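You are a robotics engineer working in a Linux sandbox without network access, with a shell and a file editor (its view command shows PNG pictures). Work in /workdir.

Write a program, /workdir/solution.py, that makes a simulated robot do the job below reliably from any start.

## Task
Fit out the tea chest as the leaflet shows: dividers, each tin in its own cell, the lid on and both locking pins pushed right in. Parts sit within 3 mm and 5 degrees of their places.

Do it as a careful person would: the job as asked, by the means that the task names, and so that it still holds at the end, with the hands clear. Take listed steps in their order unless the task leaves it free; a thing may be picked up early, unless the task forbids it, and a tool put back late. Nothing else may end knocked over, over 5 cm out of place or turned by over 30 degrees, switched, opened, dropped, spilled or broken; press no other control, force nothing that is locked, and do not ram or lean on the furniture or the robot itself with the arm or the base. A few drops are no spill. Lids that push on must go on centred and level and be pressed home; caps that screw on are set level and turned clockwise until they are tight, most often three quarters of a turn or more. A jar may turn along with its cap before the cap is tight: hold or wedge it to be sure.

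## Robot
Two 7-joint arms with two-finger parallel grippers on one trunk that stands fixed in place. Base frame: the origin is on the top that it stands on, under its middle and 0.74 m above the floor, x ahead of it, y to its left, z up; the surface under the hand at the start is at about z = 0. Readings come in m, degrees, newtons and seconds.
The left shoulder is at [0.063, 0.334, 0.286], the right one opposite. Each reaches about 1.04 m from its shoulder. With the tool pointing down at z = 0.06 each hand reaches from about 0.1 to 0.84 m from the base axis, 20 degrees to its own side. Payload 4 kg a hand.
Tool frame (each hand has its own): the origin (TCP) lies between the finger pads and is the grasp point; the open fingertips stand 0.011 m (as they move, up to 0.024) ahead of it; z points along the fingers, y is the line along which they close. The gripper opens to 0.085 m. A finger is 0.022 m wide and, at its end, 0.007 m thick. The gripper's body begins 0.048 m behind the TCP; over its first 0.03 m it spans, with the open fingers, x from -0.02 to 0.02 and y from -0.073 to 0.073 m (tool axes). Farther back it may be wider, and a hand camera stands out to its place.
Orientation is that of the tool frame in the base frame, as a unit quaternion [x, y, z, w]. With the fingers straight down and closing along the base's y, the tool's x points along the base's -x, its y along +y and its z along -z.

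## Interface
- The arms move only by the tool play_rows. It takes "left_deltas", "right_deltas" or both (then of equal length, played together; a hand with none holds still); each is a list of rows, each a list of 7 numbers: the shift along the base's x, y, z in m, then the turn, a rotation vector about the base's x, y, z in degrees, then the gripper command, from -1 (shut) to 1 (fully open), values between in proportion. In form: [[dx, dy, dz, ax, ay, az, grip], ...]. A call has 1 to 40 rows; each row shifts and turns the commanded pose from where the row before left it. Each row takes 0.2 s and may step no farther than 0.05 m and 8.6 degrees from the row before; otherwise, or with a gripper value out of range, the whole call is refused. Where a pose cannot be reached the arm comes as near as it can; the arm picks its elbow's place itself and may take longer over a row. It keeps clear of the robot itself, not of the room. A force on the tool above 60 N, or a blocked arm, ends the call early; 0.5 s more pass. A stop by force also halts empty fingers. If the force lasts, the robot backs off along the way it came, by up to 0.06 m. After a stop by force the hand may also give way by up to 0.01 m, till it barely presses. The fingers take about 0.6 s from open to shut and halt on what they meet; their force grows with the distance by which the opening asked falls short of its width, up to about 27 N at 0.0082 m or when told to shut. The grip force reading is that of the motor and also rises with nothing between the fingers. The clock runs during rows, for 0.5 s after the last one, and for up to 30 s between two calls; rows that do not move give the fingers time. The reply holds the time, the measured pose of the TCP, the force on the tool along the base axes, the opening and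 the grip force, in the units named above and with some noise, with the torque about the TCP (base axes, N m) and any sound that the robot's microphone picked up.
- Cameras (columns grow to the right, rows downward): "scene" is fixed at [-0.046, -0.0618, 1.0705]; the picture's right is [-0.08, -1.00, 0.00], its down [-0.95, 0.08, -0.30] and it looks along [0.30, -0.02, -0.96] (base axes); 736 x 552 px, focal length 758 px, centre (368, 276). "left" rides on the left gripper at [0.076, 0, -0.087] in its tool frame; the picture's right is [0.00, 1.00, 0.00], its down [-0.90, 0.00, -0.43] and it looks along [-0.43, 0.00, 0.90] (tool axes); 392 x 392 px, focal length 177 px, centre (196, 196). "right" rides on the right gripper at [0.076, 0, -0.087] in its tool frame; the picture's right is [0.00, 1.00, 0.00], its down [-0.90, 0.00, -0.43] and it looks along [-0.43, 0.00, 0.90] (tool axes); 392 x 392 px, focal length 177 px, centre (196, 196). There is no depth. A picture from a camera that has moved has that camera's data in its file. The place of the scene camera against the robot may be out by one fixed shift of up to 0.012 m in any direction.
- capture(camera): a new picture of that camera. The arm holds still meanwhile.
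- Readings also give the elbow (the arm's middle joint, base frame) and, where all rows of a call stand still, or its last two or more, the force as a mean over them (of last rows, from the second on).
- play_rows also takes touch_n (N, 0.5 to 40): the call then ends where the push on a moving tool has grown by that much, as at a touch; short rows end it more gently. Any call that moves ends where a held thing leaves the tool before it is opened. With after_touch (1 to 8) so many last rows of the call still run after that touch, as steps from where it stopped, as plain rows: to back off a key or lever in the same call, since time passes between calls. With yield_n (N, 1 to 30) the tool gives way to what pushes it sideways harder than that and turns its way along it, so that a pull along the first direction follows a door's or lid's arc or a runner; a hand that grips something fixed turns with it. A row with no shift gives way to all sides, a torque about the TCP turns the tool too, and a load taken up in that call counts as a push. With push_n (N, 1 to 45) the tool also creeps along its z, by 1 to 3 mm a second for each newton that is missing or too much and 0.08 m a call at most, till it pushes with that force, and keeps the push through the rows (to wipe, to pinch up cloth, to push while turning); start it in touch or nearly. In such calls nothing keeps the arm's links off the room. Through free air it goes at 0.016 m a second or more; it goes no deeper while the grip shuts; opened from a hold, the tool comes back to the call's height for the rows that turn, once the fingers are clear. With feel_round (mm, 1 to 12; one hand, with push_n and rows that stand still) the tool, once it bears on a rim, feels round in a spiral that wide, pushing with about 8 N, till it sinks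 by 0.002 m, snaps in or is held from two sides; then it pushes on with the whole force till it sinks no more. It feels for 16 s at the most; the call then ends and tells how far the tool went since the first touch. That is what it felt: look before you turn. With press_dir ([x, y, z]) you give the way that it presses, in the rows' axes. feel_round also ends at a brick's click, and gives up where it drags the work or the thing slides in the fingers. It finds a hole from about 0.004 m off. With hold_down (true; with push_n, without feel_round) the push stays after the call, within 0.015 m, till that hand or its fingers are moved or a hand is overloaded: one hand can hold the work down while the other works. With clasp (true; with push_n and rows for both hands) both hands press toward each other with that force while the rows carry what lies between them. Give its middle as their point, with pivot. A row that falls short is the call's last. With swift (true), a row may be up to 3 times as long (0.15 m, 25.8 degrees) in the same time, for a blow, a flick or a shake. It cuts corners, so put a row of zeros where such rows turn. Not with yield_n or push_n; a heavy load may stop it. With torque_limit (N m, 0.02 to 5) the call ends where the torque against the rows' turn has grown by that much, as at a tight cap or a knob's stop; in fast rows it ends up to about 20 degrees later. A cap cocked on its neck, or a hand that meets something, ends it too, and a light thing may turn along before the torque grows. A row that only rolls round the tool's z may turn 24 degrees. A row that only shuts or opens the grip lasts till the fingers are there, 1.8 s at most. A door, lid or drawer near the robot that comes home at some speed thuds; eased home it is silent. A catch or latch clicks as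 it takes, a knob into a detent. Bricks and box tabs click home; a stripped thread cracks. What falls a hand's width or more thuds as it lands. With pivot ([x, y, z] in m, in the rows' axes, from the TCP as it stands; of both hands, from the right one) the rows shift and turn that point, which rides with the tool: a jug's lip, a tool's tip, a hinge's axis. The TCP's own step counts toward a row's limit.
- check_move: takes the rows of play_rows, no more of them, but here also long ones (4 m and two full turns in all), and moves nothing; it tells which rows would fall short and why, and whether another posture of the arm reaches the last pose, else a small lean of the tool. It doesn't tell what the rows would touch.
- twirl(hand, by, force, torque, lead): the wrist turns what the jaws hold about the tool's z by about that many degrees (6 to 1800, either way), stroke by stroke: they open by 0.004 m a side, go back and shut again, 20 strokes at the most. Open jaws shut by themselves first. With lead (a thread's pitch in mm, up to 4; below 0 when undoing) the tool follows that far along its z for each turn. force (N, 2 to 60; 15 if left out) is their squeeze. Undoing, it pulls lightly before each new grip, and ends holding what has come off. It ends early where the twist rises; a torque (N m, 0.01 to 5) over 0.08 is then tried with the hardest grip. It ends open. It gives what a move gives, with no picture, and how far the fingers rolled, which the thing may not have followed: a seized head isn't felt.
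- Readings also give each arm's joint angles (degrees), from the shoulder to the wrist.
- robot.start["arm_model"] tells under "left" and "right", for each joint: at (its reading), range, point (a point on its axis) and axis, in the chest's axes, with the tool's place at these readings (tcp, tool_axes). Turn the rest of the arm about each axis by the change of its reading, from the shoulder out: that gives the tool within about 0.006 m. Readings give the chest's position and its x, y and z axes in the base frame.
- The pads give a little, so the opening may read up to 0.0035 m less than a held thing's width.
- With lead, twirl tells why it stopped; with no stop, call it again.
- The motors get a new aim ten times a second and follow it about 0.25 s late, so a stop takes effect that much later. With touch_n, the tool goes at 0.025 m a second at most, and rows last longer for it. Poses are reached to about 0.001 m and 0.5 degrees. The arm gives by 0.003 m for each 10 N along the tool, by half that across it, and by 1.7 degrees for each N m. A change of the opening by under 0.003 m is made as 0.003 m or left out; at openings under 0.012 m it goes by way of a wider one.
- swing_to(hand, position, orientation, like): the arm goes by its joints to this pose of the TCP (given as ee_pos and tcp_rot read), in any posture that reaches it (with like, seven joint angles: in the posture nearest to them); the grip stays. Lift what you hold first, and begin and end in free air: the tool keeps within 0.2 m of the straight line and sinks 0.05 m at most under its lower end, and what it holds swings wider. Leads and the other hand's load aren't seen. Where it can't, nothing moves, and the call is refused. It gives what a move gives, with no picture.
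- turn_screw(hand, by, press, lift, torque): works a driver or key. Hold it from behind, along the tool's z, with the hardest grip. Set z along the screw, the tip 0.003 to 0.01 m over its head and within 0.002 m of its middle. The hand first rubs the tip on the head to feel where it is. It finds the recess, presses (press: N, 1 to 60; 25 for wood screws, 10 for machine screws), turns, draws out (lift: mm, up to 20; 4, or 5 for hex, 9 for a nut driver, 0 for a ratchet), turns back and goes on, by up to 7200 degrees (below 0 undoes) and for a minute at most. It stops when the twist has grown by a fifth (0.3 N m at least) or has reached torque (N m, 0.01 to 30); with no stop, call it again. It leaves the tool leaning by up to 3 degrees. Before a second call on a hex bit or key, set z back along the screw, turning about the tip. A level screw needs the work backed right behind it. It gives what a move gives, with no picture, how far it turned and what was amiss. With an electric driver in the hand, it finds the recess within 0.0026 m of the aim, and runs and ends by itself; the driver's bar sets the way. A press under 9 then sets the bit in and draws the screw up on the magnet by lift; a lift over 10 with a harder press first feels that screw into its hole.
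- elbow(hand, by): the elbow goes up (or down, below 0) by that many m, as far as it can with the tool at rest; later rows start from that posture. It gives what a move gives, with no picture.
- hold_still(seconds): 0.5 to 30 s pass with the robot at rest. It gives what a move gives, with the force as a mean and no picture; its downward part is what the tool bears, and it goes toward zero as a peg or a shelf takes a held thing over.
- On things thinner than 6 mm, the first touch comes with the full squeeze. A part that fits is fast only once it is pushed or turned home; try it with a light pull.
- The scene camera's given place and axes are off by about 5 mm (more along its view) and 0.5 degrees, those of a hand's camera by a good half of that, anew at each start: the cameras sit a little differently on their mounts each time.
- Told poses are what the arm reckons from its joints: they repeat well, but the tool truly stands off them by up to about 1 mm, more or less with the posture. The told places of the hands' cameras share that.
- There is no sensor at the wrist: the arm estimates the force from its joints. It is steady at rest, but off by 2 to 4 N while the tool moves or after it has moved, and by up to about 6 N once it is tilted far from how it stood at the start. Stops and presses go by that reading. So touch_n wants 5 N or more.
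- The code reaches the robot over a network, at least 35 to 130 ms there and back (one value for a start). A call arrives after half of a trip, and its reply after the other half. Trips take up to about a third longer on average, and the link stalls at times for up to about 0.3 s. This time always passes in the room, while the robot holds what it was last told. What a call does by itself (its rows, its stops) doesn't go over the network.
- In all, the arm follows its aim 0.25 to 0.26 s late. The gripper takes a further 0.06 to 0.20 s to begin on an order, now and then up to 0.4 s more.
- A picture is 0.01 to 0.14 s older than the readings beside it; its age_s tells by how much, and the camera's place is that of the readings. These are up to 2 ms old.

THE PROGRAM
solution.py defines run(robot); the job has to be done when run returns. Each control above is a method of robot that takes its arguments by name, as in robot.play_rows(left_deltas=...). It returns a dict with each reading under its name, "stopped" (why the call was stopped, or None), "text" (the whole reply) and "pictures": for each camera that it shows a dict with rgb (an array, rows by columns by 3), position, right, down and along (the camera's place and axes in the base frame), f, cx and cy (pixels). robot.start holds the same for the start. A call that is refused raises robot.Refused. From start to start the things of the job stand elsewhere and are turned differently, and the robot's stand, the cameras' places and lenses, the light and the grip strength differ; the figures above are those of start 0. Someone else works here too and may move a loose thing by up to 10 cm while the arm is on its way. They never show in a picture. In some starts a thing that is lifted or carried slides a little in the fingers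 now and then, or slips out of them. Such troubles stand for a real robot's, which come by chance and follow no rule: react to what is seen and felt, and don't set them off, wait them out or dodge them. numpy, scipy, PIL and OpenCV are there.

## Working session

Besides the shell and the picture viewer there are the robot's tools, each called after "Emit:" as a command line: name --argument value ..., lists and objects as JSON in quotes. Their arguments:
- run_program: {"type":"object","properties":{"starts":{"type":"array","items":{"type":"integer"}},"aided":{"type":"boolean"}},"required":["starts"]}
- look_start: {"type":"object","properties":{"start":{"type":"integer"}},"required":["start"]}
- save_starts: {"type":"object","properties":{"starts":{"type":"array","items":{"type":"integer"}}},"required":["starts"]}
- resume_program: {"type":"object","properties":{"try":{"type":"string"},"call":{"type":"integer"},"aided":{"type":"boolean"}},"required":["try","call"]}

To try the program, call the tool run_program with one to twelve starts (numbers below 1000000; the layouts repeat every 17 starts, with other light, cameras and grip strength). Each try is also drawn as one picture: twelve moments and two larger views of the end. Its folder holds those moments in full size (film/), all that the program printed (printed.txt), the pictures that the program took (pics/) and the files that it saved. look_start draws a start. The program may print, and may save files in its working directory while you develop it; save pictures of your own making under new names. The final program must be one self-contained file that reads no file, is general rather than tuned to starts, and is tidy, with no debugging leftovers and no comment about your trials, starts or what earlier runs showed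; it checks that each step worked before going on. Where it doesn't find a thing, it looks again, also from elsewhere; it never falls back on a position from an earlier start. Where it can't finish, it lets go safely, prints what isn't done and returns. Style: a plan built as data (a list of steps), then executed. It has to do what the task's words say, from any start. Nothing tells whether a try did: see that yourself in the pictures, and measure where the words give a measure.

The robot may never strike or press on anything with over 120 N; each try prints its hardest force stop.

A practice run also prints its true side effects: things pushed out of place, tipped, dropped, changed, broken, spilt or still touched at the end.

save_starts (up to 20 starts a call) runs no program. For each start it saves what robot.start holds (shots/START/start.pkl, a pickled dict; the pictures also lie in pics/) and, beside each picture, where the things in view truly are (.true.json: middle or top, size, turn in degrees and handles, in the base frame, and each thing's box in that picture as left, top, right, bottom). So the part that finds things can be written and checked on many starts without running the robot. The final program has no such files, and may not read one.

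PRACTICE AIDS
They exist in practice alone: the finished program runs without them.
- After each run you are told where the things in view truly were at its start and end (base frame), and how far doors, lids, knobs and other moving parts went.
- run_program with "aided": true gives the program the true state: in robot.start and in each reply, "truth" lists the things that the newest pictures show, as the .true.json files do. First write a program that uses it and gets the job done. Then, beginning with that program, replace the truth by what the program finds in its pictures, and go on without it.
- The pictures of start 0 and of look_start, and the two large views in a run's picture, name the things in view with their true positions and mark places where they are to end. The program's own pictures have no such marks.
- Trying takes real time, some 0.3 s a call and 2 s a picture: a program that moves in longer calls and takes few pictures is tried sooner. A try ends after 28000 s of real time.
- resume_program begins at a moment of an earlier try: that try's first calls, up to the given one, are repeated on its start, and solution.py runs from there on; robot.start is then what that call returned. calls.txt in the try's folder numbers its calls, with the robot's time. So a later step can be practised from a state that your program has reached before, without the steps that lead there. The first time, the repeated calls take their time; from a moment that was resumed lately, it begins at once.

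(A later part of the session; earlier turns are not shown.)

```bash
cd /workdir; cat src/d1_shapes.py src/d2_vision.py
```

```text
# ---------------------------------------------------------------- what the parts look like

Colour = namedtuple("Colour", "hue spread saturation value")
COLOURS = {
    "red": Colour(2, 12, (0.3, 2), (0.25, 9)), "orange": Colour(21, 8, (0.58, 2), (0.4, 9)),
    "yellow": Colour(48, 8, (0.58, 2), (0.3, 9)), "green": Colour(113, 19, (0.24, 2), (0.15, 9)),
    "blue": Colour(221, 16, (0.33, 2), (0.25, 9)), "purple": Colour(270, 22, (0.2, 2), (0.15, 9)),
    "pink": Colour(338, 14, (0.18, 0.52), (0.25, 9)), "black": Colour(0, 999, (-1, 0.4), (-1, 0.42)),
    "white": Colour(0, 999, (-1, 0.16), (0.42, 9)), "walnut": Colour(21, 12, (0.22, 2), (-1, 0.85)),
    "maple": Colour(39, 10, (0.17, 0.68), (0.3, 9)), "ivory": Colour(43, 18, (0.07, 0.34), (0.1, 9)),
    "brass": Colour(46, 9, (0.5, 2), (0.25, 9)), "mat": Colour(138, 26, (0.12, 2), (0.15, 9)),
}

Edges = namedtuple("Edges", "points tangents faces smooth lengths")
Shape = namedtuple("Shape", "edges solids hull core middle symmetries rests girth")
ALONG_X = pose(R=np.array([EY, EZ, EX]).T)
ALONG_Y = pose(R=np.array([EX, EZ, -EY]).T)


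def rectangle(x, y, rounding=0.0):
    angles = np.radians([0, 30, 60, 90] if rounding else [0])
    corner = np.c_[np.cos(angles), np.sin(angles)] * rounding + (x - rounding, y - rounding)
    return np.vstack([corner, corner[::-1] * (-1, 1), -corner, corner[::-1] * (1, -1)])


def circle(radius):
    angles = np.radians(np.arange(0, 360, 20))
    return radius * np.c_[np.cos(angles), np.sin(angles)]


def mirrored(half):
    return np.vstack([half, np.array(half[::-1]) * (-1, 1)])


def prism(outline, lo, hi, step, frame=np.eye(4), rims=(-1, 1), hollow=False):
    """Rows of samples along the edges of a prism, given in mm with an anticlockwise outline.

    A row holds the point, the tangent, the normals of the two faces that meet there, whether
    they meet smoothly (so that only a silhouette shows) and the length that the sample stands for.
    """
    corners = np.c_[outline, np.zeros(len(outline))]
    ends = np.roll(corners, -1, 0)
    sides = np.cross(unit(ends - corners), EZ) * (-1 if hollow else 1)
    lines = []
    for a, b, side, before in zip(corners, ends, sides, np.roll(sides, 1, 0)):
        lines.append((a + lo * EZ, a + hi * EZ, side, before, side @ before > 0.8))
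        for rim in rims:
            z = (hi if rim > 0 else lo) * EZ
            lines.append((a + z, b + z, side, EZ if hollow else rim * EZ, False))
    rows, R = [], frame[:3, :3]
    for a, b, one, other, smooth in lines:
        length = np.linalg.norm(b - a)
        count = max(1, round(length / step))
        for t in (np.arange(count) + 0.5) / count:
            rows.append([*apply(frame, (a + t * (b - a)) * MM), *R @ unit(b - a), *R @ one, *R @ other,
                         smooth, length / count * MM])
    return np.array(rows)


def make_shape(prisms, solids, symmetries, rests, girth, core=None):
    """Rests are the ways the shape may lie on the plane z = 0; girth is about half its width.

    The core is a region that nothing else can take up, even if the pose is a little off.
    """
    rows = np.vstack(prisms)
    rows = rows[np.random.default_rng(0).permutation(len(rows))]
    edges = Edges(rows[:, :3], rows[:, 3:6], rows[:, 6:12].reshape(-1, 2, 3), rows[:, 12] > 0, rows[:, 13])
    lying = [pose(-EZ * (edges.points @ R[2]).min(), R) for R in rests]
    core = skin([Box(solids[0].T, np.maximum(solids[0].half - 4.5 * MM, MM / 10))] if core is None else core, 3 * MM)
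    return Shape(edges, solids, skin(solids, 12 * MM), core[:, :3], edges.points.mean(0), pose(R=symmetries),
                 np.array(lying), girth * MM)


def patch(half_length, lines, normal):
    """Points with their normal, on lines along x that pass through the given (y, z)."""
    return np.array([[x * MM, y * MM, z * MM, *normal] for y, z in lines
                     for x in np.linspace(-half_length, half_length, 12)])


LEVEL, HALF_TURN = np.eye(3), turn(EZ, 180)
CHEST_RIM, CHEST_FLOOR, LID_SEAT, LID_HEIGHT, KNOB_TOP = 56.5, 10, 40, 41.5, 69
LID_HALF = np.array([78.5, 93.5])
HOLE_HEIGHT = 8.6
TIN_HALF = np.array([23.5, 18.5, 31.5])
PIN_HEAD, PIN_SHANK, PIN_RADIUS, PIN_OVER_CRADLE = 15, 12, 6, 2.9
MAT_HALF, MAT_HEIGHT = np.array([125, 135]), 9


def make_chest():
    quarter = np.array([(65, 24.5), (68, 24.5), (68, 30.5), (65, 30.5), (65, 80),
                        (25.5, 80), (25.5, 83), (19.5, 83), (19.5, 80)])
    half = mirrored(quarter)
    walls = [block((sx * x0, sy * y0, 0), (sx * x, sy * y, z))
             for x, y, z in ((72, 87, CHEST_RIM), (78.5, 93.5, 38))
             for sx, sy, x0, y0 in ((1, 1, 68, -y), (-1, 1, 68, -y), (1, 1, -x, 83), (1, -1, -x, 83))]
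    prisms = [prism(rectangle(78.5, 93.5), 0, 38, 8), prism(rectangle(72, 87), 38, CHEST_RIM, 6, rims=[1]),
              prism(np.vstack([half, -half]), CHEST_RIM - 6, CHEST_RIM, 7, rims=[1], hollow=True)]
    return make_shape(prisms, walls + [block((-72, -87, 0), (72, 87, CHEST_FLOOR))], [LEVEL, HALF_TURN], [LEVEL], 60)


def make_divider(half_length, slot, slots_up):
    foot = [(half_length - 1.5, -20), (half_length, -13), (half_length, 20)]
    if slots_up:
        half = foot + [(slot + 5.6, 20), (slot + 3, 15), (slot + 3, 0), (slot - 3, 0), (slot - 3, 20)]
    else:
        half = [(slot - 4.5, -20), (slot - 2.7, -15), (slot - 2.7, 0), (slot + 2.7, 0), (slot + 2.7, -15),
                (slot + 4.5, -20)] + foot
    return make_shape([prism(mirrored(half), -2.3, 2.3, 6, ALONG_Y)],
                      [block((-half_length, -2.3, -20), (half_length, 2.3, 20))], [LEVEL, HALF_TURN],
                      [LEVEL, turn(EX, 90), turn(EX, 45), turn(EX, -45), turn(EY, 20), turn(EY, -20)], 12,
                      [block((-12, -0.1, -15), (12, 0.1, 15))])


CHEST = make_chest()
LONG_DIVIDER = make_divider(82, 27.5, True)
SHORT_DIVIDER = make_divider(67, 22.5, False)
LONG_SLOTS, SHORT_SLOTS = (np.array([(x, 0, up * z) for x in (slot, -slot) for z in range(4, 17, 3)]) * MM
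                           for slot, up in ((27.5, 1), (22.5, -1)))
TIN = make_shape([prism(rectangle(23, 18.2, 5.3), -29.8, 31.2, 5)], [block(-TIN_HALF, TIN_HALF)],
                 [LEVEL, HALF_TURN], [LEVEL] + [turn(axis, a) for axis in (EX, EY) for a in (90, 22, -22, 48, -48)], 15)
TIN_PRINTED = np.vstack([patch(13, [(y, 31) for y in (-2, 0, 2)], EZ)]
                        + [patch(14, [(18.2 * s, z) for z in (-26, -24, -18, -16)], s * EY) for s in (1, -1)])
TIN_PLAIN = np.vstack([patch(13, [(y, -30) for y in (-2, 0, 2)], -EZ), patch(13, [(-11, 31), (11, 31)], EZ)]
                      + [patch(14, [(18.2 * s, z) for z in (26, 24, 18, 16)], s * EY) for s in (1, -1)])
LID = make_shape([prism(rectangle(*LID_HALF), 0, LID_HEIGHT, 7), prism(circle(13), 56, 65, 5, rims=[])],
                 [block((*-LID_HALF, 0), (*LID_HALF, LID_HEIGHT)), block((-12, -12, LID_HEIGHT), (12, 12, KNOB_TOP))],
                 [LEVEL, HALF_TURN], [LEVEL], 60, [block((-72, -87, LID_HEIGHT - 3), (72, 87, LID_HEIGHT - 2))])
SHUT_CHEST = make_shape([prism(rectangle(*LID_HALF), 0, LID_SEAT + LID_HEIGHT, 7)],
                        [block((*-LID_HALF, 0), (*LID_HALF, LID_SEAT + LID_HEIGHT))], [LEVEL, HALF_TURN], [LEVEL], 60)
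PIN = make_shape([prism(circle(PIN_RADIUS), 0, PIN_HEAD, 2.5, ALONG_X),
                  prism(circle(3), 2.5 - PIN_SHANK, 0, 2.5, ALONG_X, rims=[]),
                  prism(circle(1), -PIN_SHANK, 0.5 - PIN_SHANK, 2.5, ALONG_X, rims=[-1])],
                 [block((0, -4.5, -4.5), (PIN_HEAD, 4.5, 4.5)), block((-PIN_SHANK, -0.5, -0.5), (0, 0.5, 0.5))],
                 [turn(EX, roll) for roll in range(-30, 31, 5)], [LEVEL, turn(EY, 90)], 5)
MAT = make_shape([prism(rectangle(*MAT_HALF, 15), 0, MAT_HEIGHT, 8)],
                 [block((*(cut - MAT_HALF), -30), (*(MAT_HALF - cut), MAT_HEIGHT)) for cut in ((0, 11), (11, 0), (4, 4))],
                 [LEVEL], [LEVEL], 100, [block(0 * EX, EX)])


# ---------------------------------------------------------------- fitting shapes to pictures

Evidence = namedtuple("Evidence", "owner by_part by_camera outline offset strength length")
Found = namedtuple("Found", "T support seen")
LOOSE = np.array([0.02, 0.02, 0.02, 0.3, 0.3, 0.3])
ON_ITS_SIDE = np.array([0.02, 0.02, 0.02, 1e-3, 0.05, 0.3])
IN_ITS_HOLE = np.array([0.01, 4e-4, 2e-4, 1e-3, 0.05, 0.02])
FLAT = np.array([0.02, 0.02, 1e-4, 2e-4, 2e-4, 0.3])
ONE_VIEW = np.array([0.02, 0.02, 0.02, 2e-3, 2e-3, 0.03])
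HARDLY_TURNED = np.array([0.02, 0.02, 0.02, 0.025, 0.025, 0.025])
SEARCH = ((14, 400), (11, 120), (8, 50), (6, 24), (4, 12), (3, 8), (2, 8), (1.5, 8))
POLISH = ((4, 8), (3, 8), (2, 8), (1.5, 8), (1.5, 8))
TAPS = np.linspace(-1.5, 1.5, 19)
FAR = 9.0
SWELL = 0.6
SURE = 0.3
TINT = 70


def band(values, lo, hi, softness):
    return np.clip(np.minimum(values - lo, hi - values) / softness + 0.5, 0, 1)


def lookup(image, uv, interpolation=cv2.INTER_LINEAR):
    """An image's values at any array of pixel positions."""
    flat = uv.reshape(-1, 2).astype(np.float32)
    padded = np.vstack([flat, np.zeros((1024 - len(flat) % 1024, 2), np.float32)]).reshape(-1, 1024, 2)
    values = cv2.remap(image, padded, None, interpolation, borderMode=cv2.BORDER_REPLICATE)
    return values.reshape(-1, *image.shape[2:])[:len(flat)].reshape(uv.shape[:-1] + image.shape[2:])


def gradient_products(image):
    gx, gy = (np.atleast_3d(cv2.Sobel(image, -1, *order, ksize=1)) for order in ((1, 0), (0, 1)))
    return np.dstack([(gx * gx).sum(2), (gx * gy).sum(2), (gy * gy).sum(2)])


def told_pose(picture):
    axes = np.array([picture[key] for key in ("right", "down", "along")]).T
    return pose(picture["position"], Rotation.from_matrix(axes).as_matrix())


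class Camera:
    """A hand camera: how it truly sits against its told place, and its colour cast."""

    def __init__(self, mount):
        self.mount, self.correction = mount, np.eye(4)
        self.greys = []

    def balanced(self, rgb):
        """The picture scaled so that the bare table is about (1, 1, 1)."""
        pixels = cv2.blur(rgb, (3, 3))[::3, ::3].reshape(-1, 3).astype(np.float32)
        brightest = pixels.max(1)
        grey = pixels[(pixels.min(1) > 0.75 * brightest) & (brightest > 80) & (brightest < 250)]
        if len(grey) > len(pixels) / 8 or not self.greys:
            self.greys.append(np.median(grey if len(grey) else pixels, 0))
        return rgb.astype(np.float32) / np.median(self.greys, 0).astype(np.float32)


class View:
    """One picture, with the furniture and the parts of the robot that stood in its way."""

    def __init__(self, picture, camera, tool, gap, blockers):
        self.told, self.camera, self.tool, self.gap = told_pose(picture), camera, tool, gap
        self.blockers = blockers + moved(tool, finger_boxes(gap))
        self.f, self.centre = picture["f"], np.array([picture["cx"], picture["cy"]]) - 0.5
        self.rgb = camera.balanced(np.asarray(picture["rgb"]))
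        self.size = np.array(self.rgb.shape[1::-1])
        self.hsv = cv2.cvtColor(cv2.GaussianBlur(self.rgb, (0, 0), 0.8), cv2.COLOR_RGB2HSV)
        self.slopes, self.backdrop = {}, None

    @property
    def T(self):
        return self.told @ self.camera.correction

    def bearing(self, point):
        """The direction from a point to the camera."""
        return unit(self.T[:3, 3] - point)

    def pixels(self, local):
        return self.f * local[..., :2] / np.maximum(local[..., 2:], 1e-3) + self.centre

    def project(self, points):
        local = apply(inv(self.T), points)
        return self.pixels(local), local[..., 2]

    def likeness(self, colour):
        """How well each pixel suits a colour, from 0 to 1."""
        hue, spread, saturation, value = COLOURS[colour]
        h, s, v = cv2.split(self.hsv)
        return (band((h - hue + 180) % 360 - 180, -spread, spread, 6) * band(s, *saturation, 0.08)
                * band(v, *value, 0.12))

    def slope(self, blur):
        """The colour gradient's products xx, xy and yy, in units of the picture's grain."""
        if blur not in self.slopes:
            smooth = np.sqrt(self.rgb + 0.05)
            smooth = cv2.GaussianBlur(cv2.medianBlur(smooth, 5) if blur > 1 else smooth, (0, 0), blur)
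            products = gradient_products(smooth)
            self.slopes[blur] = products / np.median(products[..., 0] + products[..., 2])
        return self.slopes[blur]

    def draw_depths(self, depths, boxes):
        for box in moved(inv(self.T), boxes):
            half = box.half + box.radius * 0.9
            corners = apply(box.T, CORNERS * half)
            if corners[:, 2].max() < 0.02:
                continue
            uv = self.pixels(corners)
            (u0, v0), (u1, v1) = np.clip([uv.min(0), uv.max(0) + 2], 0, self.size).astype(int)
            u, v = ((np.arange(a, b) - c) / self.f for a, b, c in zip((u0, v0), (u1, v1), self.centre))
            enter, leave = np.float32(0), np.float32(np.inf)
            for axis, h in zip(box.T[:3, :3].T, half):
                ray = np.add.outer(np.float32(v * axis[1]), np.float32(u * axis[0] + axis[2])) + 1e-12
                a, b = np.float32(axis @ box.T[:3, 3] - h) / ray, np.float32(axis @ box.T[:3, 3] + h) / ray
                enter, leave = np.maximum(enter, np.minimum(a, b)), np.minimum(leave, np.maximum(a, b))
            patch = depths[v0:v1, u0:u1]
            np.minimum(patch, enter, out=patch, where=(leave > enter) & (enter > 0))
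        return depths

    def depths(self, boxes):
        """The depth of the nearest known thing at each pixel, with a small margin round each."""
        if self.backdrop is None:
            self.backdrop = self.draw_depths(np.full(self.size[::-1], FAR, np.float32), self.blockers)
            balls = linkage_balls(round(self.gap / MM))
            for (u, v), z, radius in zip(*self.project(apply(self.tool, balls[:, :3])), balls[:, 3]):
                if z > 0.03 and radius < 0.02:
                    cv2.circle(self.backdrop, (int(u), int(v)), int(self.f * radius / z), 0, -1)
        return cv2.erode(self.draw_depths(self.backdrop.copy(), boxes), np.ones((3, 3), np.uint8))

    def shows(self, uv, depth, depths):
        inside = (depth > 0.02) & (uv > 3).all(-1) & (uv < self.size - 4).all(-1)
        return inside & (lookup(depths, uv, cv2.INTER_NEAREST) > depth - 3 * MM)


class Sight:
    """A view made ready for finding one colour among known things."""

    def __init__(self, view, colour, boxes):
        self.view, self.depths, self.likeness = view, view.depths(boxes), view.likeness(colour)
        self.tinted, self.layers = colour == "ivory", {}

    def layer(self, blur):
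        """The slopes and the likeness. Ivory differs from the table by its tint alone, so that counts as an edge."""
        if blur not in self.layers:
            slope, likeness = self.view.slope(blur), cv2.GaussianBlur(self.likeness, (0, 0), blur)
            if self.tinted:
                slope = slope + TINT * blur * gradient_products(likeness)
            self.layers[blur] = np.dstack([slope, likeness])
        return self.layers[blur]

    def evidence(self, shape, poses, reach):
        """For each edge sample in sight, how far off the best picture edge lies within reach pixels."""
        view = self.view
        count = max(70, len(shape.edges.points) * 8 // max(8, len(poses)))
        points, tangents, faces, smooth, lengths = (column[:count] for column in shape.edges)
        relative = inv(view.T) @ poses
        eyes = inv(relative)[:, :3, 3]
        facing = np.einsum("hi,mki->hmk", eyes, faces) > np.einsum("mi,mki->mk", points, faces)
        outline = facing[..., 0] != facing[..., 1]
        owner, k = np.nonzero(outline | (facing[..., 0] & ~smooth))
        R = relative[owner, :3, :3]
        local = np.einsum("nij,nj->ni", R, points[k]) + relative[owner, :3, 3]
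        uv = view.pixels(local)
        ok = view.shows(uv, local[:, 2], self.depths)
        if len(shape.solids) > 1:
            ok &= ~hidden(points[k], eyes[owner], shape.solids)
        owner, k, R, local, uv = owner[ok], k[ok], R[ok], local[ok], uv[ok]

        across = np.cross(tangents[k], unit(eyes[owner] - points[k]))
        length = lengths[k] * np.linalg.norm(across, axis=1) * view.f / local[:, 2] * len(shape.edges.points) / len(points)
        across = unit(across) * np.where(np.einsum("ni,nki->n", across, faces[k]) < 0, -1, 1)[:, None]
        seen_across = np.einsum("nij,nj->ni", R, across)
        normal = unit(seen_across[:, :2])
        gain = view.f / (local[:, 2:] * np.linalg.norm(seen_across[:, :2], axis=1, keepdims=True) + 1e-9)
        return Evidence(owner, gain * np.c_[across, np.cross(points[k], across)],
                        -gain * np.c_[seen_across, np.cross(local, seen_across)], outline[owner, k],
                        *self.best_edge(uv, normal, outline[owner, k], reach), length)

    def best_edge(self, uv, normal, outline, reach):
        """Searches along each outward normal for an edge with the part's colour on its inner side."""
        span = max(reach, 3)
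        taps = (TAPS * span).astype(np.float32)
        layer = self.layer(0.8 if reach < 5 else 1.3 if reach < 10 else 2.0)
        xx, xy, yy, likeness = np.moveaxis(lookup(layer, uv[:, None] + taps[:, None] * normal[:, None]), -1, 0)
        nx, ny = normal.T[:, :, None].astype(np.float32)
        power = (nx * nx * xx + 2 * nx * ny * xy + ny * ny * yy)
        clean = np.maximum(0, 3 * power - 2 * (xx + yy))[:, 3:-3]
        inner, outer = likeness[:, :-6], likeness[:, 6:]
        suits = np.where(outline[:, None], inner * (1 - 0.55 * outer), 0.45 * np.minimum(inner, outer))
        peak = (power[:, 3:-3] >= power[:, 2:-4]) & (power[:, 3:-3] > power[:, 4:-2])
        response = peak * clean / (clean + 6) * (0.12 + 0.88 * suits)
        best = (response * np.exp(-0.5 * (taps[3:-3] / (0.7 * reach)) ** 2)).argmax(1)
        each = np.arange(len(uv))
        a, b, c = (np.sqrt(np.maximum(power[each, best + i], 0)) for i in (2, 3, 4))
        nudge = np.clip(0.5 * (a - c) / np.minimum(a - 2 * b + c, -1e-6), -0.5, 0.5)
        return taps[best + 3] + nudge * (taps[1] - taps[0]), response[each, best]


def trust(evidence, reach):
    return evidence.length * evidence.strength / (1 + (2.5 * evidence.offset / reach) ** 2) / reach ** 2


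def prior_along(R, freedom):
    """The prior for a pose that is free by so much along and about the axes of a frame in which it is turned by R."""
    to_frame = np.kron(np.eye(2), R)
    return to_frame.T @ np.diag(freedom ** -2.0) @ to_frame


def fit(shape, poses, sights, stages=POLISH, freedom=LOOSE):
    """Draws each pose onto the edges in the pictures, and returns the best ones in order.

    A stage is (reach in pixels, poses kept). Freedom tells how far a pose may stray, along and
    about the shape's own axes, or is the matrix of that prior. A seventh unknown is how far
    the lens makes outlines swell.
    """
    poses = np.array(poses).reshape(-1, 4, 4)
    strayed = np.zeros((len(poses), 7))
    prior = block_diag(np.diag(freedom ** -2.0) if freedom.ndim == 1 else freedom, SWELL ** -2)
    for reach, keep in stages:
        found = Evidence(*map(np.concatenate, zip(*[sight.evidence(shape, poses, reach) for sight in sights])))
        total = csr_matrix((np.ones(len(found.owner)), (found.owner, np.arange(len(found.owner)))),
                           (len(poses), len(found.owner)))
        J = np.c_[found.by_part, found.outline]
        weighted = J * trust(found, reach)[:, None]
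        normal = (total @ (weighted[:, :, None] * J[:, None, :]).reshape(-1, 49)).reshape(-1, 7, 7) + prior
        step = np.linalg.solve(normal, (total @ (weighted * found.offset[:, None]) - strayed @ prior)[..., None])[..., 0]
        left = found.offset - np.einsum("ni,ni->n", J, step[found.owner])
        seen = total @ found.length
        support = total @ (found.length * found.strength * np.exp(-0.5 * (left / (0.3 * reach + 0.3)) ** 2))
        support = support / (seen + 0.15 * seen.max() + 1e-9) * 1.15
        order = np.argsort(-support)[:keep]
        step[:, 6] = 0
        poses, strayed = (poses @ twist(step[:, :6]))[order], (strayed + step)[order]
    return [Found(*values) for values in zip(poses, support[order], seen[order])]


def weight(found):
    """The length of edge that speaks for a fit, less what would be matched by chance."""
    return (found.support - 0.15) * found.seen


def scattered(T, step, heights=(0,)):
    """Poses all round one. Parallel edges close together can hold a single fit in the wrong place."""
    shifts = step * np.array(list(product((0, -1, 1, -2, 2), (0, -1, 1, -2, 2), heights)))
    return pose(shifts) @ T


def calibrate(camera, shape, T, sights):
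    """Corrects a camera's mount from views all round a level shape. Returns the shape's pose and the mean support.

    The shape is first fitted to each view alone, and the pose and mount then made to agree with those fits.
    """
    def seen(poses, reach):
        return [sight.evidence(shape, own[None], reach) for sight, own in zip(sights, poses)]

    def solve(J, offsets, weights):
        step = np.linalg.solve(J.T * weights @ J + prior, J.T * weights @ offsets - prior @ strayed)
        return step, offsets - J @ step

    prior = np.diag(np.r_[FLAT, 0.003, 0.003, 0.007, [0.006] * 3] ** -2.0)
    strayed = np.r_[np.zeros(6), untwist(camera.correction)]
    alone = [fit(shape, scattered(T, 4 * MM, (0, -2, 2)), [sight], SEARCH[2:], ONE_VIEW)[0].T for sight in sights]
    for reach in (None, 3, 2, 2, 1.5, 1.5):
        poses = [T] * len(sights) if reach else alone
        each = seen(poses, reach or 2)
        found = Evidence(*map(np.concatenate, zip(*each)))
        J = np.c_[found.by_part, found.by_camera]
        offsets = found.offset - np.concatenate([e.by_part @ untwist(inv(own) @ T) for e, own in zip(each, poses)])
        weights = trust(found, reach or 2)
        step, left = solve(J, offsets, weights)
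        for scale in () if reach else (4, 3, 2, 1, 1):
            step, left = solve(J, offsets, weights / (1 + (left / scale) ** 2))
        strayed += step
        T, camera.correction = T @ twist(step[:6]), camera.correction @ twist(step[6:])
    return T, found.length * found.strength @ np.exp(-0.5 * (left / 0.75) ** 2) / found.length.sum()


def votes(sights, maps, points, radius):
    """How much each point looks like the middle of a patch of that radius in all of the maps."""
    total, count = np.zeros(len(points)), np.zeros(len(points))
    for sight, image in zip(sights, maps):
        view, table = sight.view, cv2.integral(image)
        uv, depth = view.project(points)
        ok = view.shows(uv, depth - radius, sight.depths)
        means = []
        for scale in (1, 3):
            half = (scale * radius * view.f / depth[ok])[:, None]
            (u0, v0), (u1, v1) = (np.clip(uv[ok] + 1 + s * half + (s > 0), 0, view.size).astype(int).T for s in (-1, 1))
            means.append((table[v1, u1] - table[v0, u1] - table[v1, u0] + table[v0, u0]) / ((u1 - u0) * (v1 - v0)))
        weight = np.minimum(1, 0.3 / depth[ok]) ** 2
        total[ok] += weight * np.sqrt(np.maximum(0, means[0] - 0.8 * means[1]))
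        count[ok] += weight
    return total / (count + 0.4)


def dark_print(sight):
    """Where dark print stands on a pale ground: all that tells a white thing from the table."""
    grey = cv2.GaussianBlur(sight.view.rgb.mean(2), (0, 0), 0.7)
    ground = cv2.morphologyEx(grey, cv2.MORPH_CLOSE, np.ones((9, 9)))
    pale = cv2.erode(cv2.morphologyEx(sight.likeness, cv2.MORPH_CLOSE, np.ones((3, 3))), np.ones((7, 7)))
    dark = cv2.morphologyEx(cv2.blur(1 - grey / (ground + 0.02), (3, 3)), cv2.MORPH_OPEN, np.ones((3, 3)))
    unexplained = cv2.erode(sight.depths, np.ones((9, 9))) >= FAR
    return unexplained * pale * np.clip(14 * dark - 0.5, 0, 1)


def lettering(T, sights):
    """How much more print shows where a tin at this pose has print than where it is plain."""
    means = []
    for patches in (TIN_PRINTED, TIN_PLAIN):
        points, normals = apply(T, patches[:, :3]), patches[:, 3:] @ T[:3, :3].T
        total, count = 0.0, 3.0
        for sight in sights:
            uv, depth = sight.view.project(points)
            facing = np.einsum("ni,ni->n", normals, sight.view.bearing(points))
            weight = sight.view.shows(uv, depth, sight.depths) * np.clip(facing - 0.25, 0, 1) * (0.2 / depth) ** 2
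            xx, _, yy = lookup(sight.view.slope(0.8), uv).T
            total, count = total + weight @ ((xx + yy) / (xx + yy + 12)), count + weight.sum()
        means.append(total / count)
    return means[0] - means[1]


def notches(slots, T, sights):
    """How much more a divider's slots stand out from the wood beside them than if it lay the other way up."""
    points = np.array([slots, slots * (1, 1, -1)]) + np.outer([0, -7.5 * MM, 7.5 * MM], EX)[:, None, None]
    total, count = 0.0, 0.3
    for sight in sights:
        uv, depth = sight.view.project(apply(T, points))
        facing = abs(T[:3, 1] @ sight.view.bearing(T[:3, 3]))
        weight = sight.view.shows(uv, depth, sight.depths).all((0, 1)) * facing * (0.2 / depth[0, 0]) ** 2
        colours = np.sqrt(lookup(sight.view.rgb, uv) + 0.05)
        this_way, other_way = np.minimum(1, 4 * np.linalg.norm(colours[1:] - colours[0], axis=-1).min(0))
        total, count = total + weight @ (this_way - other_way), count + weight.sum()
    return total / count


def peaks(points, scores, spacing, count):
    chosen, scores = [], scores.copy()
    while len(chosen) < count and scores.max() > 0.08:
        chosen.append(points[scores.argmax()])
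        scores[np.linalg.norm((points - chosen[-1])[:, :2], axis=1) < spacing] = 0
    return chosen


def guesses(shape, point, ground):
    """Poses of a shape lying in any way with its middle over a point, and level all round it."""
    poses = pose(R=[turn(EZ, yaw) for yaw in range(0, 180, 18)])[:, None] @ shape.rests
    poses[..., :2, 3] += point[:2] - apply(poses, shape.middle)[..., :2]
    ring = pose(np.array([turn(EZ, angle) @ EX * min(0.7 * shape.girth, 0.025) for angle in range(0, 360, 60)]))
    return raised(np.vstack([*poses, *(ring[:, None] @ poses[:, 0])]), ground + 5 * MM)


def settled(shape, T, slack):
    """The pose set square if it lies on a face to within slack degrees, and lifted out of the table."""
    up = T[2, :3]
    face = np.eye(3)[np.abs(up).argmax()] * np.sign(up[np.abs(up).argmax()])
    if up @ face > np.cos(np.radians(slack)):
        T = T @ pose(shape.middle) @ twist([0, 0, 0, *np.cross(face, up)]) @ pose(-shape.middle)
    return raised(T, max(0, -lowest(T, shape.hull)))


def filled(shape, T, sights):
    """The share of a pose's inside that shows the colour sought."""
    box = shape.solids[0]
    points = apply(T @ box.T, np.random.default_rng(0).uniform(-0.95, 0.95, (150, 3)) * box.half)
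    shares = []
    for sight in sights:
        uv, depth = sight.view.project(points)
        shares.append(lookup(sight.likeness, uv[sight.view.shows(uv, depth, sight.depths)]))
    shares = np.concatenate(shares)
    return shares.sum() / (len(shares) + 10)


def shown_share(points, sights):
    """How much each point shows the colour sought, over the views in which nothing hides it."""
    total, count = 0.0, 1e-6
    for sight in sights:
        uv, depth = sight.view.project(points)
        shown = sight.view.shows(uv, depth, sight.depths)
        total, count = total + shown * lookup(sight.likeness, uv), count + shown
    return total / count


def colour_share(colour, points, normal, views):
    """The share of some points on a flat face that shows a colour, over the views that face it."""
    shares = [lookup(view.likeness(colour), view.project(points)[0]).mean()
              for view in views if view.bearing(points[0]) @ normal > 0.3]
    return np.mean(shares) if shares else 0.0
```

```bash
cd /workdir; cat tmp/span.sh tmp/log.sh; for r in 42 45; do echo == $r; grep -n "stop:" runs/018_start$r/dev.txt | grep -v "touch" | head; grep -n "stop:" runs/018_start$r/dev.txt | grep -i "60\|force" | head; done
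```

```text
#!/bin/bash
# span.sh RUN a b : log lines between call numbers
/workdir/tmp/log.sh $1 | awk -F'[][ ]' -v a=$2 -v b=$3 '$2>=a && $2<=b' | grep -v "  survey .*\(divider\|tin\|lid\)"
#!/bin/bash
# log.sh RUN [from-pattern] : compact dev log
sed 's/stopped in row [0-9]* (\(left\|right\) hand): the force on the tool changed by as much as was asked/touch/' /workdir/runs/$1/dev.txt | grep -v "follow True\|fit_in .* True\|confirm True" | sed -n "/${2:-.}/,/${3:-NEVERMATCH}/p" | sed "s/'size': \[[^]]*\], //g; s/, 'foot_top_z': \[[^]]*\]//g; s/'name': //g; s/'centre': //g" | cut -c1-${W:-170}
== 42
34:[111 263s c39]    stop: stopped in row 12 (right hand): the force on the tool changed by as much as was asked [351.1  72.1  37.6] F [-0.8, -1.0, 2.8] touch 6
38:[126 294s c42]    stop: stopped in row 12 (left hand): the force on the tool changed by as much as was asked [350.9  57.3  36.3] F [-2.8, -0.1, 0.7] touch 6
42:[143 342s c46]    stop: stopped in row 11 (right hand): the force on the tool changed by as much as was asked [350.2 -21.4  28.8] F [0.2, 0.3, 1.6] touch 6
68:[206 508s c82]    stop: stopped in row 14 (left hand): the force on the tool changed by as much as was asked [455.  273.   70.5] F [-2.4, -1.3, 1.6] touch 8
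73:[225 546s c85]    stop: stopped in row 8 (right hand): the force on the tool changed by as much as was asked [361.8  36.8  19.6] F [0.0, 0.8, 2.4] touch 6
80:[263 609s c88]    stop: stopped in row 16 (left hand): the force on the tool changed by as much as was asked [257.  -76.6  58.4] F [-1.4, 0.5, 2.4] touch 7
117:[405 879s c104]    stop: stopped in row 7 (left hand): the force on the tool changed by as much as was asked [ 334.5 -201.9   28.1] F [-0.6, 0.8, 0.6] touch 6
125:[428 929s c108]    stop: stopped in row 11 (left hand): the force on the tool changed by as much as was asked [ 269.3 -204.9   35. ] F [-1.1, -0.1, 0.8] touch 6
126:[430 932s c108]    stop: stopped in row 5 (left hand): the force on the tool passed its limit at 60 N (the readings are from after the  [ 254.4 -203.6   28.8] F [-0.1, -0.9, -1.2] touch None
131:[450 988s c114]    stop: stopped in row 11 (left hand): the force on the tool changed by as much as was asked [ 262.4 -204.1   28.9] F [-3.2, 0.8, 0.7] touch 6
== 45
67:[240 515s c49]    stop: stopped in row 16 (left hand): the force on the tool changed by as much as was asked [333.7  25.7 117.9] F [0.3, -0.7, -3.1] touch 7
75:[260 550s c51]    stop: stopped in row 6 (right hand): the force on the tool changed by as much as was asked [ 430.5 -235.2   40. ] F [-1.6, 0.6, 2.4] touch 6
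106:[340 773s c110]    stop: stopped in row 6 (left hand): the force on the tool changed by as much as was asked [ 430.8 -153.1   39.9] F [-1.0, 0.7, 0.3] touch 6
166:[485 1211s c256]    stop: stopped in row 8 (right hand): the force on the tool changed by as much as was asked [469.4  96.7  24. ] F [-1.5, 0.7, 1.7] touch 6
169:[492 1229s c257]    stop: stopped in row 6 (right hand): the force on the tool changed by as much as was asked [200.9  83.1  24.7] F [-1.0, 1.6, 1.4] touch 8
173:[513 1274s c259]    stop: stopped in row 8 (right hand): the force on the tool changed by as much as was asked [174.   87.1  24.1] F [-1.7, 0.6, 1.0] touch 6
183:[544 1340s c262]    stop: stopped in row 8 (right hand): the force on the tool changed by as much as was asked [ 74.8 189.1  24.2] F [-0.9, 1.1, 1.0] touch 6
195:[582 1414s c270]    stop: stopped in row 2 (right hand): the force on the tool passed its limit at 60 N (the readings are from after the [ 507.8 -350.    43.4] F [-2.1, 1.1, 3.3] touch 7
200:[599 1450s c280]    stop: stopped in row 4 (right hand): the force on the tool changed by as much as was asked [ 523.8 -365.7   40.1] F [-1.5, 1.9, 2.2] touch 6
205:[616 1496s c295]    stop: stopped in row 4 (right hand): the force on the tool changed by as much as was asked [ 520.3 -368.6   40.1] F [-2.0, 1.0, 3.2] touch 6
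```

```bash
cd /workdir; cat tmp/off.py; cat tmp/t10.py; cat tmp/t12.py; cat tmp/pics.py; cat tmp/t6.py
```

```text
from vlib import *
import os
from PIL import Image
from pics import pics
_s=open('/workdir/tmp/dev.py').read()
exec(_s[_s.index('def RESTORE'):_s.index('def _chest')])
def key_of(name): return 'chest lid' if name=='lid' else 'locking pin' if name.endswith(' pin') else ' '.join(name.split()[1:]) if 'divider' in name else name.split()[0]+' tea tin'
class Run:
    def __init__(s,run):
        s.name=run; s.dir=f'/workdir/runs/{run}'; f=open(s.dir+'/log.pkl','rb'); s.L=[]; s.ref=[]
        while True:
            try: e=pickle.load(f)
            except (EOFError,pickle.UnpicklingError): break
            if 'refused' in e[2]: s.ref.append((len(s.L)-1,e))
            else: s.L.append(e)
        s.P=pics(run); s.snaps=sorted(int(os.path.basename(p)[4:8]) for p in glob.glob(s.dir+'/snap*.pkl'))
        s.caps=[n for n,e in enumerate(s.L) if e[0]=='capture']
    def readings(s,n):
        while 'left_ee_pos' not in s.L[n][2]: n-=1
        return {k:v for k,v in s.L[n][2].items() if k.startswith(HANDS)}
    def snap(s,n): return pickle.load(open(s.dir+'/snap%04d.pkl'%max([k for k in s.snaps if k<=n] or s.snaps[:1]),'rb'))
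    def bench(s,n):
        S=s.snap(n); b=RESTORE(None,S); b.current=b.parts[S['index']]; b.arms[0].readings.update(s.readings(n)); return b
    def view(s,b,n):
        b.arms[0].readings.update(s.readings(n)); h=s.L[n][1]['camera']; arm=b.arms[HANDS.index(h)]
        pic=dict(s.L[n][2]['pictures'][h],rgb=np.array(Image.open(s.P[n]).convert('RGB')))
        class R:
            def capture(_,camera): return {'pictures':{camera:pic}}
        old,b.robot=b.robot,R(); v=b.capture(arm); b.robot=old; v.n,v.hand,v.raw=n,h,pic['rgb']; return v
    def truth(s,n,name=None):
        T=s.L[n][2].get('truth',[]); return [t for t in T if name is None or t['name']==key_of(name)]
    def between(s,a,b): return [n for n in s.caps if a<=n<=b]
def pin_pose(t): return pose(t['centre'],turn(EZ,t['yaw']))@pose((-.0015,0,0))
def crop(v,items,point,half=32,sc=4,raw=False):
    im=draw(v,items,sc); uv,_=v.project(point); u,w=(np.clip(uv,half,392-half)*sc).astype(int)
    return im[w-half*sc:w+half*sc,u-half*sc:u+half*sc]
# redo locates offline; print errors against the truth.  t10.py KEY RUN..   (ALL=1: also parts in their holders)
from t9 import *
def cases(run,mode,every=False):
    R=Run(run); txt=open(R.dir+'/dev.txt').read(); last=None
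    M,F=mats(R,txt) if 'mats' not in R.snap(10**5) else (None,None)
    for m in re.finditer(r'\[(\d+) [^\n]*\] locate \[(.*?)\] y(\S+) t(\S+) (\d) views',txt):
        n=int(m[1]); b=R.bench(n-1); p=b.current; c=np.array(m[2].split(),float)/1000
        if mode not in p.name: continue
        G=[t for k in range(n-4,n+1) for t in R.truth(k,p.name)]
        if not G: continue
        t=min(G,key=lambda t:np.linalg.norm(c-t['centre'])); tc=np.array(t['centre'])
        if not every and (abs(tc[2]-.029)<.002 and t['tilt']<3 or 'pin' in mode and abs(tc[2]-.019)<.0015): continue
        if last is not None and np.linalg.norm(tc-last)<.004: continue
        last=tc
        if M: b.mats,b.fixtures=M,F
        if len(b.mats)<3: b.mats=[x for m in b.mats for x in moved(levelled(m.T,0),MAT.solids)]
        b0=R.bench(R.snaps[0]); b.fixtures=[x for q in b0.parts if q.boxes for x in holder_boxes(q)]
        if p.name.endswith(' pin') and b.lid.carrier is None: continue
        b.lifted={p.colour}; T=pose(c,turn(EZ,float(m[3]))@turn(EX,float(m[4]))); p.believe(T)
        yield R,n,b,p,[R.view(b,k) for k in [k for k in R.caps if k<=n][-int(m[5]):]],t,T
def holder_boxes(q): return moved(levelled(q.T,q.kind.racked_height),q.kind.holder)
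def err(p,T,t):
    if T is None: return 'None'
    pin=p.name.endswith(' pin'); d=(apply(T,np.array([.0015*pin,0,0]))-t['centre'])*1000; tl=np.degrees(np.arccos(np.clip(T[2,2],-1,1)))
    return f"d{np.round(d,1)} y{(heading(T)-t['yaw']+180)%360-180 if pin else (heading(T)-t['yaw']+90)%180-90:.0f} t{tl:.0f}"
if __name__=='__main__':
  for run in sys.argv[2:]:
    for R,n,b,p,V,t,T0 in cases(run,sys.argv[1],os.environ.get('ALL')):
        if np.linalg.norm(p.middle-b.chest.middle)<.16: b.follow_chest(V)
        t0=time.time(); T=b.recognise(p,V,b.around(p),4,.15)
        if T is not None and not os.environ.get('V') and np.linalg.norm(apply(T,np.array([.0015*p.name.endswith(' pin'),0,0]))-t['centre'])<.0028 and np.linalg.norm(T0[:3,3]-t['centre'])<.004 and (p.name.endswith(' pin') and abs((heading(T)-t['yaw']+180)%360-180)<7 or not p.name.endswith(' pin') and abs(np.degrees(np.arccos(np.clip(T[2,2],-1,1)))-t['tilt'])<6): print('.',end='',flush=True); continue
        print(run[2:3]+run[9:],n,np.round(np.array(t['centre'])*1000).astype(int),'t%d'%t['tilt'],'| was',err(p,T0,t),'| now',err(p,T,t),'%.0fs'%(time.time()-t0),flush=True)
# choices for dropped parts, offline
from t10 import *
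for run in sys.argv[2:]:
    k=0
    for R,n,b,p,V,t,T0 in cases(run,sys.argv[1]):
        k+=1
        if k>int(os.environ.get('N',6)): break
        if np.linalg.norm(p.middle-b.chest.middle)<.16: b.follow_chest(V)
        T=b.recognise(p,V,b.around(p),4,.15)
        if T is None or np.linalg.norm(T[:3,3]-t['centre'])>.02: continue
        p.believe(T)
        for a in b.arms: a.readings[a.name+'_joint angles']=a.parked
        t0=time.time(); print(run[2:3]+run[9:],n,np.round((T-b.chest.T)[:3,3]*1000).astype(int),'y%.0f t%.0f'%(heading(T),np.degrees(np.arccos(np.clip(T[2,2],-1,1)))),show(Chooser(b,p).choose() or Chooser(b,p,(),.003).choose(),b,p),'%.0fs'%(time.time()-t0),flush=True)
import sys,glob,os
sys.path.insert(0,'/workdir/tmp')
from mont import mont
def pics(run):
    calls=[int(l.split()[0]) for l in open(f'/workdir/runs/{run}/calls.txt') if l.split()[3]=='capture']
    files=sorted([f for f in glob.glob(f'/workdir/runs/{run}/pics/*.png') if not os.path.basename(f).startswith('000_')],key=lambda f:int(os.path.basename(f).split('_')[0]))
    if len(calls)!=len(files): print('mismatch',len(calls),len(files))
    return dict(zip(calls[-len(files):],files))
if __name__=='__main__':
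    P=pics(sys.argv[1]); a,b=int(sys.argv[2]),int(sys.argv[3]); sel={k:f for k,f in P.items() if a<=k<=b}
    print({k:os.path.basename(f) for k,f in sel.items()})
    mont(list(sel.values()),'/workdir/tmp/a.png',int(sys.argv[4]) if len(sys.argv)>4 else 4,float(sys.argv[5]) if len(sys.argv)>5 else 1,eval(sys.argv[6]) if len(sys.argv)>6 else None)
# one line per part: drops, where it was then found, and the setbacks
from off import *
import re, itertools
for run in sys.argv[1:]:
    R=Run(run); txt=open(R.dir+'/dev.txt').read(); print('##',run,'chest',re.findall(r'calibrate right.*chest (.*)',txt)[0][:22])
    for blk in re.split(r'(?=\[\d+ [^\n]*\] =====)',txt)[1:]:
        name=re.search(r'===== (.*)',blk)[1]; n0=int(re.match(r'\[(\d+)',blk)[1]); ev=[]
        for l in blk.split('\n'):
            m=re.match(r'\[(\d+) [^\]]*\] *(.*)',l)
            if not m: continue
            n,l=int(m[1]),m[2]
            if l.startswith('INJECTED') or l.startswith('RECOVER Slipped') and not (ev and ev[-1].startswith('DROP')):
                T=[t for k in range(n+2,n+45) if k<len(R.L) for t in R.truth(k,name)]; before=[t['centre'] for k in range(max(0,n-25),n-8) for t in R.truth(k,name)]
                T=[t for t in T if all(np.linalg.norm(np.subtract(t['centre'],c))>.003 for c in before) and not(abs(t['centre'][2]-.03)<.002 and t['tilt']<3)]
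                ev.append(('DROP' if l[0]=='I' else 'SLIP')+f'@{n}'+(f"{[round(c*1000) for c in T[0]['centre']]}t{T[0]['tilt']}".replace(' ','') if T else '?'))
            elif l.startswith('PRINT') and 'slipped' not in l: ev.append(' '.join(l.split(': ',1)[-1].replace('the ','').replace('it is ','').split()[:4]))
            elif l.startswith('choose') and 'home=False' in l: ev.append('HO' if 'HANDOVER' in l else 'drag' if 'open0' in l else 'aside')
            elif l.startswith('PRESS'): ev.append('press')
            elif l.startswith('stroke False'): ev.append('caught')
            elif l.startswith('fit_in'): ev.append('OK' if l.endswith('True') else 'FAIL')
        if len(ev)>1: print(' ',n0,name.replace(' divider',''),':',' > '.join(k+(f'*{c}' if (c:=len(list(g)))>1 else '') for k,g in itertools.groupby(ev))[:520])
```

```bash
cd /workdir; W=200 tmp/span.sh 018_start42 385 470; echo; W=200 tmp/span.sh 018_start45 565 700
```

```text
[386 838s c101] RECOVER Slipped('it slipped out of the fingers')
[388 841s c101] PRINT left short divider: it slipped out of the fingers
[395 854s c102] locate [ 268.4 -205.1    8. ] y-1.7 t75.7 2 views merit 0.50 | truth d=[-0.6 -0.1  2. ] y178.0 t77
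[395 854s c103] choose left cost 1.8 tilts 14/45 w40 open58 drop0 home=False [360.   0. 220.] y0.0 t45.0 HANDOVER
[405 879s c104]    stop: touch [ 334.5 -201.9   28.1] F [-0.6, 0.8, 0.6] touch 6
[406 880s c104]   felt: tips 0.5 nominal 0.1
[408 883s c104] RECOVER Setback('the fingers shut to 31.5 mm on it')
[411 887s c104] PRINT left short divider: the fingers shut to 31.5 mm on it
[419 905s c105]   chest moved [0.2 0.9] -0.2 2 views
[419 905s c106] locate [ 269.4 -204.7    7.5] y-1.9 t76.8 2 views merit 0.51 | truth d=[0.4 0.3 1.5] y178.0 t77
[419 905s c108] choose left cost 3.7 tilts 0/0 w0 open0 drop0 home=False [ 143.4 -200.5    7.5] y-1.9 t76.8 
[419 905s c108] DRAG [-125.9    4.2    0. ] at [ 0.  26.1  6.1]
[428 929s c108]    stop: touch [ 269.3 -204.9   35. ] F [-1.1, -0.1, 0.8] touch 6
[430 932s c108]    stop: stopped in row 5 (left hand): the force on the tool passed its limit at 60 N (the readings are from after the  [ 254.4 -203.6   28.8] F [-0.1, -0.9, -1.2] touch None
[440 953s c109]   chest moved [ 0.2 -1.1] -0.5 2 views
[443 966s c111] locate [ 262.6 -203.9    2.3] y-1.2 t90.0 3 views merit 0.38 | truth d=[-0.4  0.1  0.3] y178.0 t90
[443 966s c113] choose left cost 4.2 tilts 0/0 w0 open0 drop0 home=False [ 136.6 -201.3    2.3] y-1.2 t90.0 
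[443 966s c113] DRAG [-126.     2.6    0. ] at [ 0.  26.8  0. ]
[450 988s c114]    stop: touch [ 262.4 -204.1   28.9] F [-3.2, 0.8, 0.7] touch 6
[461 1018s c115] locate [ 154.7 -200.     2.3] y-1.4 t90.0 2 views merit 0.48 | truth d=[-1.3  0.   0.3] y178.0 t90
[461 1018s c116] choose left cost 5.9 tilts 0/45 w40 open58 drop0 home=False [360.   0. 220.] y30.0 t45.0 HANDOVER

[568 1379s c263]   chest moved [-0.6 -0.5] 0.1 2 views
[568 1379s c263]   shortfall 0.1 [ 0.5 -0.8 -0. ] [ 0.   0.  -0.1] | truth d=[-0.7 -0.9  0.6] y89.0 t18
[568 1379s c263] ===== right pin
[574 1390s c264] locate [ 521.8 -361.2   15. ] y33.9 t90.0 2 views merit 0.25 | truth d=[  15.8 -303.2    8. ] y-4.0 t5
[574 1390s c270] choose right cost 8.6 tilts 25/30 w12 open19 drop0 home=False [112.5  54.5  12.3] y-135.0 t35.0 
[582 1414s c270]    stop: stopped in row 2 (right hand): the force on the tool passed its limit at 60 N (the readings are from after the [ 507.8 -350.    43.4] F [-2.1, 1.1, 3.3] touch 7
[582 1414s c270] RECOVER Setback('the right hand met something')
[585 1418s c270] PRINT right pin: the right hand met something
[591 1428s c271] locate [ 524.4 -365.7   19. ] y97.7 t0.0 2 views merit 0.25 | truth d=[  18.3 -306.7   13. ] y-4.0 t5
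[591 1428s c280] choose right cost 5.4 tilts 0/0 w27 open34 drop0 home=False [187.5  84.5   4.5] y-172.3 t0.0 
[599 1450s c280]    stop: touch [ 523.8 -365.7   40.1] F [-1.5, 1.9, 2.2] touch 6
[599 1450s c280] RECOVER Setback('the fingertips did not find what it lies on')
[602 1454s c280] PRINT right pin: the fingertips did not find what it lies on
[608 1463s c281] locate [ 525.6 -367.2   19. ] y106.3 t0.0 2 views merit 0.25 | truth d=[  19.3 -308.3   13. ] y-4.0 t5
[608 1463s c294] choose right cost 7.0 tilts 0/0 w27 open34 drop0 home=False [187.5  84.5   4.5] y-118.7 t0.0 
[616 1496s c295]    stop: touch [ 520.3 -368.6   40.1] F [-2.0, 1.0, 3.2] touch 6
[616 1496s c295] RECOVER Setback('the fingertips did not find what it lies on')
[619 1500s c295] PRINT right pin: the fingertips did not find what it lies on
[650 1556s c314]   survey right pin [391.5 -78.8   5.8] y7.4 t0.0
[650 1556s c314]   flat ['[353.5 310.7 -10.5] y-0.1', '[ 335.  -243.   -10.6] y-0.4']
[655 1579s c315]   chest moved [0.1 1.1] 0.2 2 views
[658 1584s c316] locate [505.  -56.9   5.8] y-3.4 t0.0 3 views merit 0.25 | truth d=[-0.   1.  -0.2] y-4.0 t5
[658 1584s c328] choose NONE
[658 1584s c341] choose NONE
[658 1584s c341] MAKE ROOM
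[681 1655s c345]   chest moved [-0.3 -1.6] -0.1 10 views
[681 1655s c355]   survey right pin [255.5  -4.7  19. ] y85.5 t0.0
[681 1655s c355]   flat ['[353.5 310.4 -10.5] y180.0', '[ 335.  -242.6  -10.6] y179.7']
[681 1655s c366] choose NONE
[681 1655s c366] PRINT right pin: no grip reaches it
[686 1689s c367] locate [505.3 -56.6   5.9] y-7.5 t0.0 2 views merit 0.30 | truth d=[ 0.3  1.3 -0.1] y-4.0 t5
[686 1689s c379] choose NONE
[686 1689s c390] choose NONE
[686 1689s c390] MAKE ROOM
```

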